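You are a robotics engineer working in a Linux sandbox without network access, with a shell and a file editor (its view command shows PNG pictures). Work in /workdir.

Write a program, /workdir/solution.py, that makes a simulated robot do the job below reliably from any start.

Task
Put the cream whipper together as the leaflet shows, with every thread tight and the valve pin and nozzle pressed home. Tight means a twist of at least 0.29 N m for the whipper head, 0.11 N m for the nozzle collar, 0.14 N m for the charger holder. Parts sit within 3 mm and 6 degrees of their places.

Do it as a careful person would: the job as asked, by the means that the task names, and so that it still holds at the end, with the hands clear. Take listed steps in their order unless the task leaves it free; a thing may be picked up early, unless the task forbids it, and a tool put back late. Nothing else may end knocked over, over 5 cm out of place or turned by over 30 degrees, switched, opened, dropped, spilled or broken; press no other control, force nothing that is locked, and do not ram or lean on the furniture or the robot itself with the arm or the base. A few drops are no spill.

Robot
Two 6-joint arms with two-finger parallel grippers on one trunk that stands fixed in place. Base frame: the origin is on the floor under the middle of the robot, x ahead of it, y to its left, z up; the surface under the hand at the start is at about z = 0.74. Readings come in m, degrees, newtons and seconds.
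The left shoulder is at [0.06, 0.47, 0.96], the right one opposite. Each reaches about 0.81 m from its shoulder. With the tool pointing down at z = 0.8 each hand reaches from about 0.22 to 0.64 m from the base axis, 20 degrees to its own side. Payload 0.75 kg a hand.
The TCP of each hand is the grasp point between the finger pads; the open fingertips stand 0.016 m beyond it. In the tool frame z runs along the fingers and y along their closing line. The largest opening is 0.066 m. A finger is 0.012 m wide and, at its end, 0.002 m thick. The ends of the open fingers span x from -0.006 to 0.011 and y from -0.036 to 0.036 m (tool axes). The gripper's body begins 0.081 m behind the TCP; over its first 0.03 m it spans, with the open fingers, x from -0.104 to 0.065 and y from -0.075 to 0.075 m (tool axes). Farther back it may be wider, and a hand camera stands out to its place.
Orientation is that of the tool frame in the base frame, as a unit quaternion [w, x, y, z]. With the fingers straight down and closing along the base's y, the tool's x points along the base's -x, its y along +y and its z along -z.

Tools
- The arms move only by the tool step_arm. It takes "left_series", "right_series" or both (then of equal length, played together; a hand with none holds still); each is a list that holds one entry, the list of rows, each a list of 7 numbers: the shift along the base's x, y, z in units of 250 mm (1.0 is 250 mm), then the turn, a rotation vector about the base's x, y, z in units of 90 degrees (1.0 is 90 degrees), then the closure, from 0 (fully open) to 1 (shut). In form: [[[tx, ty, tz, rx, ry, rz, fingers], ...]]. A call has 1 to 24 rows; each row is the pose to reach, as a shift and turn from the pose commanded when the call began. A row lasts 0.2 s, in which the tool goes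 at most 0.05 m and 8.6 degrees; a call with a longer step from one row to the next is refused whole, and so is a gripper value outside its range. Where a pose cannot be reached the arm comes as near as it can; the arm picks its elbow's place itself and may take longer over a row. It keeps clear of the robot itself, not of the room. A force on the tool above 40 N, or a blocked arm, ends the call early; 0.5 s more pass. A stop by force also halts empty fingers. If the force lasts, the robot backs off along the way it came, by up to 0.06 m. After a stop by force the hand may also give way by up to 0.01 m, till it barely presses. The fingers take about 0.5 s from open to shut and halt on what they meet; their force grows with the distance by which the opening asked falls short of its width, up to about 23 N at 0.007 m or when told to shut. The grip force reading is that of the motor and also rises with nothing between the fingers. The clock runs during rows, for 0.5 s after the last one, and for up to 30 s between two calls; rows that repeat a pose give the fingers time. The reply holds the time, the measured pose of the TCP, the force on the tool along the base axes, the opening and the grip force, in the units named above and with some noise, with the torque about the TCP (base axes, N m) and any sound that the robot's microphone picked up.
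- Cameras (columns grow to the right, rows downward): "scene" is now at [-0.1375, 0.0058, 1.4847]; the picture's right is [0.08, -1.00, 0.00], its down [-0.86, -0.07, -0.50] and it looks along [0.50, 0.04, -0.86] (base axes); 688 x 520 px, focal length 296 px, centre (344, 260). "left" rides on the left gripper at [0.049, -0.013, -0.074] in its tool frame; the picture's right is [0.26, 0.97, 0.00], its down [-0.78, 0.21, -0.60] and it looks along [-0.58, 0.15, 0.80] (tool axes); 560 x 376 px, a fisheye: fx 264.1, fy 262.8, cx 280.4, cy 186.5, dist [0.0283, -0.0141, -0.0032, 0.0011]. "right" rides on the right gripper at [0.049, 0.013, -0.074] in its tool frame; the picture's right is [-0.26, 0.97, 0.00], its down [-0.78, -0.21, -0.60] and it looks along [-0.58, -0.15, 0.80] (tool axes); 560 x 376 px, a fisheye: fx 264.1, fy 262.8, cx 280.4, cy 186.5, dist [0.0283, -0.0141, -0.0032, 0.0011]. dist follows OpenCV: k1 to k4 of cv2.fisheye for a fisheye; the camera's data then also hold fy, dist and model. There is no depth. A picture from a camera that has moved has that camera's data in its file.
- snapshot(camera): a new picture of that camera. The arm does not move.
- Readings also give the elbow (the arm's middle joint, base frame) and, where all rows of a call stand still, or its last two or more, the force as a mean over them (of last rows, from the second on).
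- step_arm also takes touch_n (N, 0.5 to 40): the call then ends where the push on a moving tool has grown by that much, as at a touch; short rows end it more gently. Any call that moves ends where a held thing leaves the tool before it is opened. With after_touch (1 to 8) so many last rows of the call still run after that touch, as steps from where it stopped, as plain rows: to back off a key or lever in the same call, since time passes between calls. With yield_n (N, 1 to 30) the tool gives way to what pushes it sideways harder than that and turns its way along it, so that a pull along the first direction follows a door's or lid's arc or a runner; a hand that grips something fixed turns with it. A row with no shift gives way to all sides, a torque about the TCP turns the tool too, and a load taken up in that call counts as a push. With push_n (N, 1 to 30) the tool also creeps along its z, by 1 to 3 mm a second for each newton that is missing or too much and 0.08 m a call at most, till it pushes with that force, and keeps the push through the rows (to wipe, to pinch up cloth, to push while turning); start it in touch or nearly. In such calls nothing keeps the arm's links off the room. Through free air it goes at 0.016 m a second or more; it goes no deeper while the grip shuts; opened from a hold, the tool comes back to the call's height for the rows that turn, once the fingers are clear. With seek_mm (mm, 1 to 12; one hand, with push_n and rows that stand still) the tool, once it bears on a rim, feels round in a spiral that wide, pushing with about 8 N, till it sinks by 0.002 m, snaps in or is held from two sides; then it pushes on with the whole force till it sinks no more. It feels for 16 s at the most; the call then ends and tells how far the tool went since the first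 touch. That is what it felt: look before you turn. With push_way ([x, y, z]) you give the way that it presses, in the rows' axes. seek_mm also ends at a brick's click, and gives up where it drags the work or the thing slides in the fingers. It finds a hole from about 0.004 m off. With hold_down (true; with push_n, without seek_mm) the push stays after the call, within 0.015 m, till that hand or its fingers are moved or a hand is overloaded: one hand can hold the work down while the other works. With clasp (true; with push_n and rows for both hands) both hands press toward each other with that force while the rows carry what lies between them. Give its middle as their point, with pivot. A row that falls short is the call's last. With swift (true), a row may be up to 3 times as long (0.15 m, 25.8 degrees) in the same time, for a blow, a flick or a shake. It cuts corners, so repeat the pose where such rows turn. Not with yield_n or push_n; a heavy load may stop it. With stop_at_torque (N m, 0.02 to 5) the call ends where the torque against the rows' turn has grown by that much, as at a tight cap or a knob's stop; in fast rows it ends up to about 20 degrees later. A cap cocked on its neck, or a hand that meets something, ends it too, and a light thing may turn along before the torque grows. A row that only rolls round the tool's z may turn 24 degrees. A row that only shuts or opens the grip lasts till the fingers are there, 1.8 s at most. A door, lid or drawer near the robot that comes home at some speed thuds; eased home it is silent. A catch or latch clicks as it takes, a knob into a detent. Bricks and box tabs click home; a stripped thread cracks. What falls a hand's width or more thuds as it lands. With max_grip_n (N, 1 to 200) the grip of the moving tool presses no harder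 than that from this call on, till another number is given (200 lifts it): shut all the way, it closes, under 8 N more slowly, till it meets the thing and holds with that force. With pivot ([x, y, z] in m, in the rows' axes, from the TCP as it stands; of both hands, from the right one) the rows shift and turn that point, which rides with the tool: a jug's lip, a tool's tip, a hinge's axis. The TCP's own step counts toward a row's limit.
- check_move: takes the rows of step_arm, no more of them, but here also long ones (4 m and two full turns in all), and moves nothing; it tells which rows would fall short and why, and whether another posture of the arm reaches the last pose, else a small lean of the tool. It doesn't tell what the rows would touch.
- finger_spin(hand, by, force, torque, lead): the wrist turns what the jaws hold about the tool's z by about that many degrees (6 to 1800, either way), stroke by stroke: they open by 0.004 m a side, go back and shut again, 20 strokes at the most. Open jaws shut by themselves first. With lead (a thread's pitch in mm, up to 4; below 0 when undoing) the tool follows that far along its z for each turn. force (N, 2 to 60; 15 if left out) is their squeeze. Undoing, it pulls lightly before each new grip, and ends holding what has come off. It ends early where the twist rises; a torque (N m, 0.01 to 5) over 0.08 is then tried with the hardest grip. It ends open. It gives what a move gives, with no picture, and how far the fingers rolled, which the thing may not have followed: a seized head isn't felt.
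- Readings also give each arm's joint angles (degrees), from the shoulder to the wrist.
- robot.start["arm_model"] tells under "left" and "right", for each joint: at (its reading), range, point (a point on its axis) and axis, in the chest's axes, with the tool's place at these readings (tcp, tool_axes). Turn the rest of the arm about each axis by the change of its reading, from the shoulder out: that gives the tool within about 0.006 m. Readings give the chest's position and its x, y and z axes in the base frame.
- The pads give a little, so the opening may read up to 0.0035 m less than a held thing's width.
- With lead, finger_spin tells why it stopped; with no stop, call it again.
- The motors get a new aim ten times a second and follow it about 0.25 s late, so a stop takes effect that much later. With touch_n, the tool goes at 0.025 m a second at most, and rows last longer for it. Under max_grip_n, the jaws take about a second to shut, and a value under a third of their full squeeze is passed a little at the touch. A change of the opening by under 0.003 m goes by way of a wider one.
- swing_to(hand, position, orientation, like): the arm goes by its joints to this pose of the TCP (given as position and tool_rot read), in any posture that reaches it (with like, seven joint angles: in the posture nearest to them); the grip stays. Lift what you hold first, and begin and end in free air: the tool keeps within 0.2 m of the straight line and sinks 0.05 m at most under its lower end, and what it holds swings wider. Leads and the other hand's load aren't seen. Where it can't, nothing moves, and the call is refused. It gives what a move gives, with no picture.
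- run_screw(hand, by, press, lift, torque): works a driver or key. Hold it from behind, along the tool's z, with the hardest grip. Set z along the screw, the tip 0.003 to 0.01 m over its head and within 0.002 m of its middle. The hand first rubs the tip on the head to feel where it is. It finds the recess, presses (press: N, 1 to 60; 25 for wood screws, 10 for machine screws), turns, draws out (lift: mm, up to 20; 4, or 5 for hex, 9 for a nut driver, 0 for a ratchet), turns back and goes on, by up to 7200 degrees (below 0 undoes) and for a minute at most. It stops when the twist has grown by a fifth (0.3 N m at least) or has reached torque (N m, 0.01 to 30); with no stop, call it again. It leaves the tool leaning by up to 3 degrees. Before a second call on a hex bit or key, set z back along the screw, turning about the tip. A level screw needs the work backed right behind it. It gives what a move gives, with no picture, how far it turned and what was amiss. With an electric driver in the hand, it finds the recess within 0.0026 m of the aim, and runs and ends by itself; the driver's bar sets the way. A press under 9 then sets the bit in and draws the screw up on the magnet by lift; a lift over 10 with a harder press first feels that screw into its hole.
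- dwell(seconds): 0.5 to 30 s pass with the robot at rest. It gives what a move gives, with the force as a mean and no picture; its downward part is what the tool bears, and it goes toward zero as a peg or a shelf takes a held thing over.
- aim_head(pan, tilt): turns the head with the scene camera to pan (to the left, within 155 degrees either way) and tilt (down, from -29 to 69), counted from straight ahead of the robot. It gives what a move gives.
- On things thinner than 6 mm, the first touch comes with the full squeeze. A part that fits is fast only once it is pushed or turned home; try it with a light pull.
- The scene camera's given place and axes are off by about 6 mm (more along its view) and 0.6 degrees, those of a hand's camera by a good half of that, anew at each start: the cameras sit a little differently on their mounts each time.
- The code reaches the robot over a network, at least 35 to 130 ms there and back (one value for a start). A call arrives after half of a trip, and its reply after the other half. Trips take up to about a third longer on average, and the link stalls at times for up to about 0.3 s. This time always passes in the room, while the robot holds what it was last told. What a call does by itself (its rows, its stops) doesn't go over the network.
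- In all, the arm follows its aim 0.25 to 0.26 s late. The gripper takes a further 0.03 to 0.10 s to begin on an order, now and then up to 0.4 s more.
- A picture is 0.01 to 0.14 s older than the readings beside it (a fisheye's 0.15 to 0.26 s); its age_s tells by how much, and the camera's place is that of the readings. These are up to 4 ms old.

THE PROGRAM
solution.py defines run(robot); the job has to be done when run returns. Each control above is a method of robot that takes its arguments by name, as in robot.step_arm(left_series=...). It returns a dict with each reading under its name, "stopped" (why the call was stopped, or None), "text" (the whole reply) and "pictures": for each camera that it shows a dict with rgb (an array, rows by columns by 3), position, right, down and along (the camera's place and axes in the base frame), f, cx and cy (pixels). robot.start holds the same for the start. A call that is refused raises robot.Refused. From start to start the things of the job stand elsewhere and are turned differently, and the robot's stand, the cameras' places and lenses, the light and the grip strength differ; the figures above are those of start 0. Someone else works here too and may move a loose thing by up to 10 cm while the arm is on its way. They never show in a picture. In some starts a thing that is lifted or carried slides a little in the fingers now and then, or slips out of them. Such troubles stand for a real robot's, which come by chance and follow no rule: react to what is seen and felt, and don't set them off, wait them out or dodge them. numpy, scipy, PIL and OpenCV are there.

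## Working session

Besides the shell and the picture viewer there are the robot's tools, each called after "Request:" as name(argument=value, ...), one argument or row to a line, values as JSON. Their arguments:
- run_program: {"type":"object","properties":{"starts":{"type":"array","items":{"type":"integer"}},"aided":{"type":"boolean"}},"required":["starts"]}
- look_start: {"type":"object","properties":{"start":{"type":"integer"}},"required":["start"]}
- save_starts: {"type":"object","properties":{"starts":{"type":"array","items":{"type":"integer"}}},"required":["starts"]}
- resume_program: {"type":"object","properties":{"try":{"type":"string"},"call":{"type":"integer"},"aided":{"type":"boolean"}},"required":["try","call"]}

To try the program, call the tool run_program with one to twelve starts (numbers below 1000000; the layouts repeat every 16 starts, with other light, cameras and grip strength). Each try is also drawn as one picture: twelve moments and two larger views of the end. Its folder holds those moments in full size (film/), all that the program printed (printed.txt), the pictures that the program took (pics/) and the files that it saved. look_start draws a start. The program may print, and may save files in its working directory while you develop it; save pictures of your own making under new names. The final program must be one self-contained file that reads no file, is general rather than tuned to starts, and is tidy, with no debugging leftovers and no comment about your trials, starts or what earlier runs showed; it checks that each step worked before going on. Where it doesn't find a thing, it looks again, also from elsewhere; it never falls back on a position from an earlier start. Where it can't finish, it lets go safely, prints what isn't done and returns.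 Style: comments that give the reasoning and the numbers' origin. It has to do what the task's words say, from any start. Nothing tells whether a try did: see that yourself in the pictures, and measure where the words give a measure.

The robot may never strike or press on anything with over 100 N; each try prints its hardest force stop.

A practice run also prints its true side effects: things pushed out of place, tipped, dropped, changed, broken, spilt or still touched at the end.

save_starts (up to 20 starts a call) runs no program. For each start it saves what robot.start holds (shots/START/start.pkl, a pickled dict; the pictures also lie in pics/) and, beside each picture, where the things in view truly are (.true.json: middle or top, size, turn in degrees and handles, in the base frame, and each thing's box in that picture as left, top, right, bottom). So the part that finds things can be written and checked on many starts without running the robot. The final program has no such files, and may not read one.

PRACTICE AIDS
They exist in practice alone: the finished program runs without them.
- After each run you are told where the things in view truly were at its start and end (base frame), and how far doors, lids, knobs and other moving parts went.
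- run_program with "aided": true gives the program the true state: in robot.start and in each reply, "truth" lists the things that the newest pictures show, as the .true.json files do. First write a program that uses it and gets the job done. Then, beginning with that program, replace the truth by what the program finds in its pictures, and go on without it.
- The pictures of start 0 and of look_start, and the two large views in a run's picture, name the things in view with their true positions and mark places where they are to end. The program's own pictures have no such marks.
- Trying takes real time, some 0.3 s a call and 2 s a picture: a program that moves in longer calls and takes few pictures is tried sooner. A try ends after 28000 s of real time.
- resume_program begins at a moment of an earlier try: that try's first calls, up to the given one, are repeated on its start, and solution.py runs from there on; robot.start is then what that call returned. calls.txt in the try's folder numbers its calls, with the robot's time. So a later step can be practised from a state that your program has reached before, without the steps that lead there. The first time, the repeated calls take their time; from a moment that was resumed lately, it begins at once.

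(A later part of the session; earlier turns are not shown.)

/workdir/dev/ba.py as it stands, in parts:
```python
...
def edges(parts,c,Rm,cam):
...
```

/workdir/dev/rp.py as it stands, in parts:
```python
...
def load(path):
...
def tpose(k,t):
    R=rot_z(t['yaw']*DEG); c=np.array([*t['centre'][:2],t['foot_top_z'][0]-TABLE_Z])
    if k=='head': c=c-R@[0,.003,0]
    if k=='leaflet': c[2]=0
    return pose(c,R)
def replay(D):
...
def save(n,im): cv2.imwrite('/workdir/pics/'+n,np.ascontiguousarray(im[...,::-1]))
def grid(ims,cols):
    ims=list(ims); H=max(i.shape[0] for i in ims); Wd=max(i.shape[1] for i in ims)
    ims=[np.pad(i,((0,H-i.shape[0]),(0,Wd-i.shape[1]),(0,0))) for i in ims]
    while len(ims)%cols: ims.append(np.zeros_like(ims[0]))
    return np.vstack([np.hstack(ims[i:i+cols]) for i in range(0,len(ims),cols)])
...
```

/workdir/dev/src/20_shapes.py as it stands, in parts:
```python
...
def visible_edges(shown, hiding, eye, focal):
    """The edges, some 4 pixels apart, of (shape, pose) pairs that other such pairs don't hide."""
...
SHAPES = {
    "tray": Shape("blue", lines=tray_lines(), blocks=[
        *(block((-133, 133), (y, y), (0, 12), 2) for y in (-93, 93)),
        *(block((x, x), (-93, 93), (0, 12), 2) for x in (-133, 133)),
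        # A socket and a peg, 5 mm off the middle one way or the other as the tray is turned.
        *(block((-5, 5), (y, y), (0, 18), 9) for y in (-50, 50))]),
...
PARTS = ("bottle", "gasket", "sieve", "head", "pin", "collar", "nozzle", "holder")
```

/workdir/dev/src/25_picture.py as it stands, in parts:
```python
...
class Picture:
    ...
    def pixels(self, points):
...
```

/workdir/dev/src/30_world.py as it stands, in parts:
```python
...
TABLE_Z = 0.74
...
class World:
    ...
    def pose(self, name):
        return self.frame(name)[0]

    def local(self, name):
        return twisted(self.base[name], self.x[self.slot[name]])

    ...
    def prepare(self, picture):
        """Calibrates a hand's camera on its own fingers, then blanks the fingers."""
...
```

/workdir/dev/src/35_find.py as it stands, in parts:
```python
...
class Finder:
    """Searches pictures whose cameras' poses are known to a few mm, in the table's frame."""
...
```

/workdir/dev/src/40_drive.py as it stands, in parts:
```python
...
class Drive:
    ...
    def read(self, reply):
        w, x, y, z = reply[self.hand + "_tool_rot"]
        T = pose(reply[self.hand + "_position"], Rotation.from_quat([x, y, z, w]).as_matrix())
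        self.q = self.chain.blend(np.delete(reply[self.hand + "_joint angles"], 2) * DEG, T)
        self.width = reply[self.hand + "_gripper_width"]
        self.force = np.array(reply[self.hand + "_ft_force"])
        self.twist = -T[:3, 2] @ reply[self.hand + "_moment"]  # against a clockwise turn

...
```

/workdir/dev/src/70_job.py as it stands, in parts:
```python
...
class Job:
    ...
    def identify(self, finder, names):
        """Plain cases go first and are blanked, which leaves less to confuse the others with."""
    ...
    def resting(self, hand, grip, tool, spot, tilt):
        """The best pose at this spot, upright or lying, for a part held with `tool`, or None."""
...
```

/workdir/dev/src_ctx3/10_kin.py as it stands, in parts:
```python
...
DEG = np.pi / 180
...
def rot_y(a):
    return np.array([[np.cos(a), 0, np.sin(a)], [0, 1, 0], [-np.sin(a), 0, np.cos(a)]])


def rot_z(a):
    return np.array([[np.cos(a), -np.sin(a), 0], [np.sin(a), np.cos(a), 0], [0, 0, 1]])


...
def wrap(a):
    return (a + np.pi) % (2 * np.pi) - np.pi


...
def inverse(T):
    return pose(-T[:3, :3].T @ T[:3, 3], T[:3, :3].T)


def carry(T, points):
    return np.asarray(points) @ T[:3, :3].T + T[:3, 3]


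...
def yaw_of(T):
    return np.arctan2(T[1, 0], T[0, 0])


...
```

```bash
cd /workdir; for s in 16 24 31 17; do echo == $s; cat runs/023_start$s/printed.txt; cut -c1-200 runs/023_start$s/notes.txt; ls runs/023_start$s/pics | wc -l; ls -la runs/023_start$s/pics | head -8; ls -la runs/023_start$s/.link | head; done
```

```text
== 16
CRASH Trouble('not found: pin, collar')
0 survey
26   search bottle 1 0.52
26   search gasket 1 0.65
26   search pin 1 0.35
26   search collar 1 0.49
26   search nozzle 1 0.58
26   search sieve 1 0.64
26   search head 1 0.42
26   search holder 1 0.67
26   search bottle 26 0.54
26   search gasket 26 0.65
26   search pin 26 0.4
26   search collar 26 0.49
26   search nozzle 26 0.58
26   search sieve 26 0.64
26   search head 26 0.55
26   search holder 26 0.67
26 TROUBLE not found: pin, collar @ _run_code survey identify
26 Traceback (most recent call last):
  File "solution.py", line 1957, in run
    try: main(robot)
         ~~~~^^^^^^^
  File "solution.py", line 2007, in main
    Job(robot).survey()
    ~~~~~~~~~~~~~~~~~^^
  File "solution.py", line 1975, in g
    r=f(self,*a,**k)
  File "solution.py", line 1588, in survey
    self.identify(finder, ["bottle"] + loose)
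    ~~~~~~~~~~~~~^^^^^^^^^^^^^^^^^^^^^^^^^^^^
  File "solution.py", line 1975, in g
    r=f(self,*a,**k)
  File "solution.py", line 1607, in identify
    raise Trouble("not found: " + ", ".join(names))
<run_path>.Trouble: not found: pin, collar

28
total 3812
drwxr-xr-x 2 agent agent   4096 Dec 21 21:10 .
drwxr-xr-x 4 agent agent   4096 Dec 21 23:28 ..
-rw-r--r-- 1 agent agent    272 Jan  1  1970 000_left.json
-rw-r--r-- 1 agent agent 257198 Jan  1  1970 000_left.png
-rw-r--r-- 1 agent agent    278 Jan  1  1970 000_right.json
-rw-r--r-- 1 agent agent 247386 Jan  1  1970 000_right.png
-rw-r--r-- 1 agent agent    195 Jan  1  1970 000_scene.json
total 232
drwxr-xr-x 2 agent agent 4096 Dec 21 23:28 .
drwxr-xr-x 4 agent agent 4096 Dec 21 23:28 ..
-rw-r--r-- 1 agent agent 4614 Jan  1  1970 answer0
-rw-r--r-- 1 agent agent 3364 Jan  1  1970 answer1
-rw-r--r-- 1 agent agent 1547 Jan  1  1970 answer10
-rw-r--r-- 1 agent agent 3205 Jan  1  1970 answer11
-rw-r--r-- 1 agent agent 1394 Jan  1  1970 answer12
-rw-r--r-- 1 agent agent 3219 Jan  1  1970 answer13
-rw-r--r-- 1 agent agent 1394 Jan  1  1970 answer14
== 24
CRASH Trouble('not found: pin, collar')
0 survey
26   search bottle 1 0.56
26   search gasket 1 0.66
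26   search pin 1 0.48
26   search collar 1 0.44
26   search nozzle 1 0.52
26   search sieve 1 0.58
26   search head 1 0.46
26   search holder 1 0.7
26   search bottle 26 0.59
26   search gasket 26 0.66
26   search pin 26 0.49
26   search collar 26 0.44
26   search nozzle 26 0.52
26   search sieve 26 0.58
26   search head 26 0.64
26 TROUBLE not found: pin, collar @ _run_code survey identify
26 Traceback (most recent call last):
  File "solution.py", line 1957, in run
    try: main(robot)
         ~~~~^^^^^^^
  File "solution.py", line 2007, in main
    Job(robot).survey()
    ~~~~~~~~~~~~~~~~~^^
  File "solution.py", line 1975, in g
    r=f(self,*a,**k)
  File "solution.py", line 1588, in survey
    self.identify(finder, ["bottle"] + loose)
    ~~~~~~~~~~~~~^^^^^^^^^^^^^^^^^^^^^^^^^^^^
  File "solution.py", line 1975, in g
    r=f(self,*a,**k)
  File "solution.py", line 1607, in identify
    raise Trouble("not found: " + ", ".join(names))
<run_path>.Trouble: not found: pin, collar

28
total 3728
drwxr-xr-x 2 agent agent   4096 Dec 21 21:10 .
drwxr-xr-x 4 agent agent   4096 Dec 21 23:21 ..
-rw-r--r-- 1 agent agent    274 Jan  1  1970 000_left.json
-rw-r--r-- 1 agent agent 251255 Jan  1  1970 000_left.png
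-rw-r--r-- 1 agent agent    275 Jan  1  1970 000_right.json
-rw-r--r-- 1 agent agent 248623 Jan  1  1970 000_right.png
-rw-r--r-- 1 agent agent    199 Jan  1  1970 000_scene.json
total 232
drwxr-xr-x 2 agent agent 4096 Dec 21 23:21 .
drwxr-xr-x 4 agent agent 4096 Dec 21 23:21 ..
-rw-r--r-- 1 agent agent 4642 Jan  1  1970 answer0
-rw-r--r-- 1 agent agent 3371 Jan  1  1970 answer1
-rw-r--r-- 1 agent agent 1556 Jan  1  1970 answer10
-rw-r--r-- 1 agent agent 3224 Jan  1  1970 answer11
-rw-r--r-- 1 agent agent 1403 Jan  1  1970 answer12
-rw-r--r-- 1 agent agent 3228 Jan  1  1970 answer13
-rw-r--r-- 1 agent agent 1403 Jan  1  1970 answer14
== 31
CRASH Trouble('not found: collar, head')
0 survey
26   search bottle 1 0.52
26   search gasket 1 0.73
26   search pin 1 0.51
26   search collar 1 0.45
26   search nozzle 1 0.56
26   search sieve 1 0.64
26   search head 1 0.45
26   search holder 1 0.69
26   search bottle 26 0.52
26   search pin 26 0.51
26   search collar 26 0.45
26   search nozzle 26 0.56
26   search sieve 26 0.64
26   search head 26 0.4
26 TROUBLE not found: collar, head @ _run_code survey identify
26 Traceback (most recent call last):
  File "solution.py", line 1957, in run
    try: main(robot)
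         ~~~~^^^^^^^
  File "solution.py", line 2007, in main
    Job(robot).survey()
    ~~~~~~~~~~~~~~~~~^^
  File "solution.py", line 1975, in g
    r=f(self,*a,**k)
  File "solution.py", line 1588, in survey
    self.identify(finder, ["bottle"] + loose)
    ~~~~~~~~~~~~~^^^^^^^^^^^^^^^^^^^^^^^^^^^^
  File "solution.py", line 1975, in g
    r=f(self,*a,**k)
  File "solution.py", line 1607, in identify
    raise Trouble("not found: " + ", ".join(names))
<run_path>.Trouble: not found: collar, head

28
total 3924
drwxr-xr-x 2 agent agent   4096 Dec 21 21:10 .
drwxr-xr-x 4 agent agent   4096 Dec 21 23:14 ..
-rw-r--r-- 1 agent agent    274 Jan  1  1970 000_left.json
-rw-r--r-- 1 agent agent 276987 Jan  1  1970 000_left.png
-rw-r--r-- 1 agent agent    275 Jan  1  1970 000_right.json
-rw-r--r-- 1 agent agent 248103 Jan  1  1970 000_right.png
-rw-r--r-- 1 agent agent    196 Jan  1  1970 000_scene.json
total 232
drwxr-xr-x 2 agent agent 4096 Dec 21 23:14 .
drwxr-xr-x 4 agent agent 4096 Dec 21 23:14 ..
-rw-r--r-- 1 agent agent 4609 Jan  1  1970 answer0
-rw-r--r-- 1 agent agent 3217 Jan  1  1970 answer1
-rw-r--r-- 1 agent agent 1551 Jan  1  1970 answer10
-rw-r--r-- 1 agent agent 3227 Jan  1  1970 answer11
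-rw-r--r-- 1 agent agent 1398 Jan  1  1970 answer12
-rw-r--r-- 1 agent agent 3386 Jan  1  1970 answer13
-rw-r--r-- 1 agent agent 1551 Jan  1  1970 answer14
== 17
CRASH Trouble('the left camera finds no view of [0.56 0.05 0.76]')
0 survey
26   search bottle 1 0.49
26   search gasket 1 0.78
26   search pin 1 0.57
26   search collar 1 0.61
26   search nozzle 1 0.52
26   search sieve 1 0.6
26   search head 1 0.64
26   search holder 1 0.66
26   search bottle 26 0.67
26   search pin 26 0.57
26   search collar 26 0.61
26   search nozzle 26 0.52
26   search sieve 26 0.66
26   search head 26 0.66
26   search holder 26 0.77
26 Traceback (most recent call last):
  File "solution.py", line 1957, in run
    try: main(robot)
         ~~~~^^^^^^^
  File "solution.py", line 2007, in main
    Job(robot).survey()
    ~~~~~~~~~~~~~~~~~^^
  File "solution.py", line 1975, in g
    r=f(self,*a,**k)
  File "solution.py", line 1591, in survey
    self.tell_ends(name)
    ~~~~~~~~~~~~~~^^^^^^
  File "solution.py", line 1614, in tell_ends
    hand.gaze(middle, 0.11 + shape.height, ignore=[name])
    ~~~~~~~~~^^^^^^^^^^^^^^^^^^^^^^^^^^^^^^^^^^^^^^^^^^^^
  File "solution.py", line 1207, in gaze
    raise Trouble(f"the {self.hand} camera finds no view of {point.round(2)}")
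<run_path>.Trouble: the left camera finds no view of [0.56 0.05 0.76]

28
total 3900
drwxr-xr-x 2 agent agent   4096 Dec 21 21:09 .
drwxr-xr-x 4 agent agent   4096 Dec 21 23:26 ..
-rw-r--r-- 1 agent agent    275 Jan  1  1970 000_left.json
-rw-r--r-- 1 agent agent 263783 Jan  1  1970 000_left.png
-rw-r--r-- 1 agent agent    276 Jan  1  1970 000_right.json
-rw-r--r-- 1 agent agent 246986 Jan  1  1970 000_right.png
-rw-r--r-- 1 agent agent    200 Jan  1  1970 000_scene.json
total 232
drwxr-xr-x 2 agent agent 4096 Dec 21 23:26 .
drwxr-xr-x 4 agent agent 4096 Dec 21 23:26 ..
-rw-r--r-- 1 agent agent 4610 Jan  1  1970 answer0
-rw-r--r-- 1 agent agent 3371 Jan  1  1970 answer1
-rw-r--r-- 1 agent agent 1546 Jan  1  1970 answer10
-rw-r--r-- 1 agent agent 3207 Jan  1  1970 answer11
-rw-r--r-- 1 agent agent 1394 Jan  1  1970 answer12
-rw-r--r-- 1 agent agent 3369 Jan  1  1970 answer13
-rw-r--r-- 1 agent agent 1546 Jan  1  1970 answer14
```

```bash
cd /workdir
cat dev/rp.py; cat dev/s2.py; for s in 16 17 18 19 20 22 24 25 27 28 30 31; do echo $s $(cat runs/023_start$s/printed.txt 2>/dev/null | cut -c1-80) $(ls runs/023_start$s/log.pkl 2>/dev/null); done
```

```text
# offline replay helpers
import pickle,glob,types,time,sys
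for f in sorted(glob.glob('/workdir/dev/src/[1-4]*.py')): exec(compile(open(f).read(),f,'exec'))
np.set_printoptions(precision=2,suppress=True,linewidth=200)
NAMES=dict(bottle='whipper bottle',gasket='neck gasket',sieve='neck sieve',head='whipper head',pin='valve pin',collar='nozzle collar',nozzle='piping nozzle',holder='charger holder',tray='cream whipper parts tray',leaflet='cream whipper leaflet')
def load(path):
    D=pickle.load(open(path+'/log.pkl','rb'))
    if isinstance(D,list):
        st=pickle.load(open('/workdir/shots/%d/start.pkl'%(int(path.split('start')[-1])%16),'rb'))
        D=dict(start=st,log=[dict(tool='snapshot' if e['name']=='snap' else e['name'],a=dict(camera=e.get('cam')),r=e['r'],tag=e.get('tag')) for e in D])
    T={}
    for r in [D['start']]+[e['r'] for e in D['log']]:
        for t in r.get('truth',[]) or []: T.setdefault(t['name'],t)
    D['truth']={k:T[n] for k,n in NAMES.items() if n in T}
    return D
def tpose(k,t):
    R=rot_z(t['yaw']*DEG); c=np.array([*t['centre'][:2],t['foot_top_z'][0]-TABLE_Z])
    if k=='head': c=c-R@[0,.003,0]
    if k=='leaflet': c[2]=0
    return pose(c,R)
def replay(D):
    L=Link(types.SimpleNamespace(start=D['start'])); W=World(L)
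    def gen():
        for e in D['log']:
            if 'left_position' in e['r']:
                for d in L.drives.values(): d.read(e['r']); d.closure=0 if d.width>.064 else 1
            if e['tool']=='snapshot':
                c=e['a']['camera']; p=Picture(c,e['r']['pictures'][c]); p.rgb=e['r']['pictures'][c]['rgb']; p.e=e; yield p
    return W,gen()
def draw(W,p,names=None,sc=1.5,box=None):
    im=(255*(p.rgb/255.)**.7).astype(np.uint8); im[p.clear==0]=im[p.clear==0]*[.7,.5,.7]+[40,0,40]
    x0,y0,x1,y1=box or (0,0,*p.size); im=cv2.resize(im[y0:y1,x0:x1],None,fx=sc,fy=sc,interpolation=cv2.INTER_CUBIC)
    W.aim(p)
    for n in names if names is not None else W.things():
        P,_=W.outline(p,n)
        for uv in p.pixels(carry(W.pose(n),P)):
            if abs(uv).max()<2000: cv2.circle(im,tuple(np.round(((uv-[x0,y0]+.5)*sc-.5)*4).astype(int)),4,(0,255,0),-1,cv2.LINE_AA,2)
    return im
def save(n,im): cv2.imwrite('/workdir/pics/'+n,np.ascontiguousarray(im[...,::-1]))
def grid(ims,cols):
    ims=list(ims); H=max(i.shape[0] for i in ims); Wd=max(i.shape[1] for i in ims)
    ims=[np.pad(i,((0,H-i.shape[0]),(0,Wd-i.shape[1]),(0,0))) for i in ims]
    while len(ims)%cols: ims.append(np.zeros_like(ims[0]))
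    return np.vstack([np.hstack(ims[i:i+cols]) for i in range(0,len(ims),cols)])
def mk(d):
    p=Picture.__new__(Picture); p.__dict__.update(d); return p
def virt(p,C,half,n=300,pts=None,gam=1.):
    z=C-p.pose[:3,3]; Dd=np.linalg.norm(z); z=z/Dd; x=unit(np.cross(z,UP)); y=np.cross(z,x); g=np.linspace(-half,half,n)
    uv=np.float32(p.pixels(C+g[None,:,None]*x+g[:,None,None]*y)); im=cv2.remap(p.rgb,uv,None,cv2.INTER_CUBIC)
    im=(255*(im/255.)**gam).astype(np.uint8)
    if pts is not None:
        Q=pts-p.pose[:3,3]; Q=p.pose[:3,3]+Q*(Dd/(Q@z))[:,None]-C
        for a,b in zip(Q@x,Q@y): cv2.circle(im,(int((a/half+1)*(n-1)/2*4),int((b/half+1)*(n-1)/2*4)),4,(0,255,0),-1,cv2.LINE_AA,2)
    return im
exec(open('rp.py').read())
ims=[]
for s in range(12):
    D=load('../runs/006_start%d'%s); W,G=replay(D); p=next(G); W.prepare(p); T=D['truth']; t0=time.time()
    F=Finder(W,[p]); W.put('tray','table',F.tray(),spread(0,2,5,0)); sh=W.fit(p,'tray')
    F.take_in('leaflet',F.leaflet()); t1=time.time(); fr=F.front()
    sc,P=F.search('bottle',((.2,.65),(-.5,.3)),[np.eye(3)]); F.take_in('bottle',P)
    e=lambda n:(W.pose(n)[:2,3]-tpose(n,T[n])[:2,3])*1000
    print(s,'tray',round(sh,2),e('tray'),'leaf',e('leaflet'),round(yaw_of(W.pose('leaflet'))/DEG-T['leaflet']['yaw'],1),'front',round(fr-T['tray']['centre'][0],3),'bottle',round(sc,2),e('bottle'),'t',round(t1-t0,1),round(time.time()-t1,1))
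16 CRASH Trouble('not found: pin, collar') runs/023_start16/log.pkl
17 CRASH Trouble('the left camera finds no view of [0.56 0.05 0.76]') runs/023_start17/log.pkl
18 CRASH Trouble('not found: pin, collar') runs/023_start18/log.pkl
19 CRASH Trouble('the right camera finds no view of [ 0.58 -0.09 0.77]') runs/023_start19/log.pkl
20 CRASH Trouble('not found: pin, collar') runs/023_start20/log.pkl
22 CRASH Trouble('not found: pin') runs/023_start22/log.pkl
24 CRASH Trouble('not found: pin, collar') runs/023_start24/log.pkl
25 CRASH Trouble('not found: pin, collar') runs/023_start25/log.pkl
27 CRASH Trouble('not found: pin, collar') runs/023_start27/log.pkl
28 CRASH Trouble('not found: pin, collar') runs/023_start28/log.pkl
30 CRASH Trouble('not found: collar') runs/023_start30/log.pkl
31 CRASH Trouble('not found: collar, head') runs/023_start31/log.pkl
```

```bash
cd /workdir/dev; export OMP_NUM_THREADS=1 OPENBLAS_NUM_THREADS=1; cat > sv.py <<'E'
# offline: survey pictures of a run, with the state at identify()
exec(open('/workdir/dev/rp.py').read())
def restore(W,st):
    W.x,W.cov,W.base,W.parent,W.last=st['x'].copy(),st['cov'].astype(float),dict(st['base']),dict(st['parent']),dict(st['last'])
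def survey(path,k=0):
    D=load(path); S=D['extra']['surveys'][k]; W,G=replay(D); pics=[]
    for p in G:
        i=[j for j,e in enumerate(D['log']) if e is p.e][0]
        if i>=S['n']: break
        restore(W,p.e['world']); W.prepare(p); pics.append(p)
    pics=pics[-len(S['poses']):]
    restore(W,S['world'])
    for p,T in zip(pics,S['poses']): p.pose=T
    return D,S,W,pics
def truepose(D,k):
    t=D['truth'][k]
    if t['tilt']>45:
        return None
    return tpose(k,t)
E
cat > s3.py <<'E'
exec(open('sv.py').read())
D,S,W,pics=survey('../runs/023_start%s'%sys.argv[1])
print({k:(np.round(t['centre'],3).tolist(),t['yaw'],t['tilt']) for k,t in D['truth'].items()})
print(W.pose('tray')[:3,3],W.pose('table')[:3,3],len(pics))
ims=[]
for p in pics:
    im=(255*(p.rgb/255.)**.8).astype(np.uint8)
    for c,col in dict(red=(255,0,0),brass=(255,255,0),black=(0,255,0)).items(): im[p.colours[c]]=col
    ims.append(cv2.resize(im,(560,376)))
save('a.png',grid([ims[i] for i in (0,1,2,4,5,6,8,9,10)],3))
E
time python3 s3.py 16
```

```text
{'bottle': ([0.48, -0.129, 0.816], 88.0, 0), 'gasket': ([0.418, 0.403, 0.744], 1.0, 0), 'sieve': ([0.521, 0.286, 0.76], 78.0, 0), 'head': ([0.408, 0.238, 0.766], -89.0, 0), 'pin': ([0.385, 0.015, 0.746], 5.0, 90), 'collar': ([0.386, 0.087, 0.763], -143.0, 0), 'nozzle': ([0.48, -0.049, 0.755], 19.0, 0), 'holder': ([0.613, 0.21, 0.783], -116.0, 0), 'tray': ([0.46, 0.18, 0.749], -90.0, 0), 'leaflet': ([0.704, -0.086, 0.873], -98.0, 0)}
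[0.47 0.18 0.74] [ 0.   -0.    0.74] 11
real	0m5.155s
user	0m4.538s
sys	0m0.496s
```

View /workdir/pics/a.png

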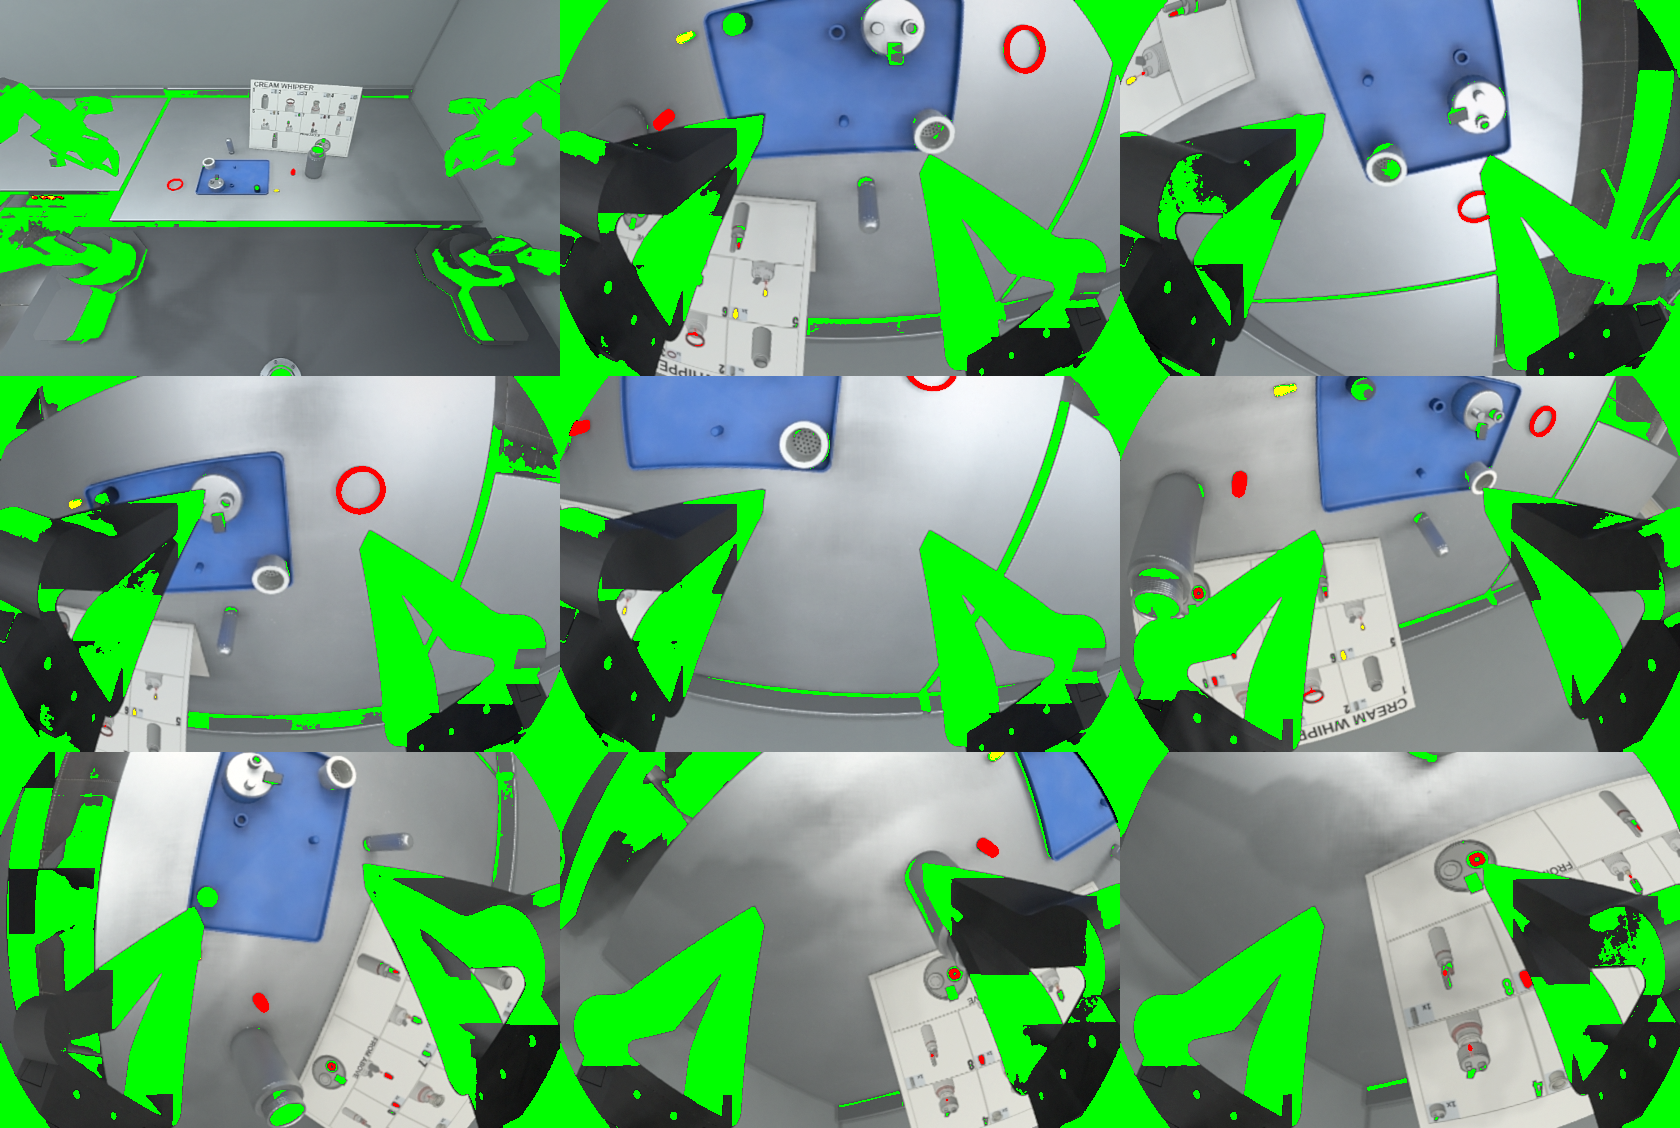

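```bash
cd /workdir/dev; export OMP_NUM_THREADS=1 OPENBLAS_NUM_THREADS=1; cat >> sv.py <<'E'
def setup_truth(D,W):
    Tt=tpose('tray',D['truth']['tray']); Te=W.local('tray')
    if abs(wrap(yaw_of(Tt)-yaw_of(Te)))>np.pi/2: Tt=Tt@pose(R=rot_z(np.pi))
    C=Te@inverse(Tt); out={}
    for k in PARTS:
        t=D['truth'][k]
        if t['tilt']>45: 
            out[k]=C@SHAPES[k].resting(np.r_[t['centre'][:2],t['foot_top_z'][0]-TABLE_Z],rot_z(t['yaw']*DEG)@rot_y(np.pi/2))
        else: out[k]=C@tpose(k,t)
    return out
def edgeview(W,p,TP):
    im=(255*(p.rgb/255.)**.8).astype(np.uint8); im[p.clear==0]//=3
    im[p.edges.min(0)==0]=(255,0,255)
    im=cv2.resize(im,None,fx=1.5,fy=1.5,interpolation=cv2.INTER_NEAREST)
    for n,P in TP.items():
        T=W.pose('table')@P; g=[(SHAPES[n],pose())]
        pts,_=visible_edges(g,g,carry(inverse(T),p.pose[:3,3]),p.focal[0])
        for uv in p.pixels(carry(T,pts)):
            if abs(uv).max()<2000: cv2.circle(im,tuple(np.round(((uv+.5)*1.5-.5)*4).astype(int)),4,(0,255,0),-1,cv2.LINE_AA,2)
    return im
E
cat > s3.py <<'E'
exec(open('sv.py').read())
D,S,W,pics=survey('../runs/023_start%s'%sys.argv[1]); TP=setup_truth(D,W)
ims=[edgeview(W,p,TP) for p in pics]; ims[0]=ims[0][100:664,100:940]
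save('a.png',grid([ims[int(i)] for i in sys.argv[2:]],2))
E
python3 s3.py 16 0 1 4 6 8 9
```

```text
(no output)
```

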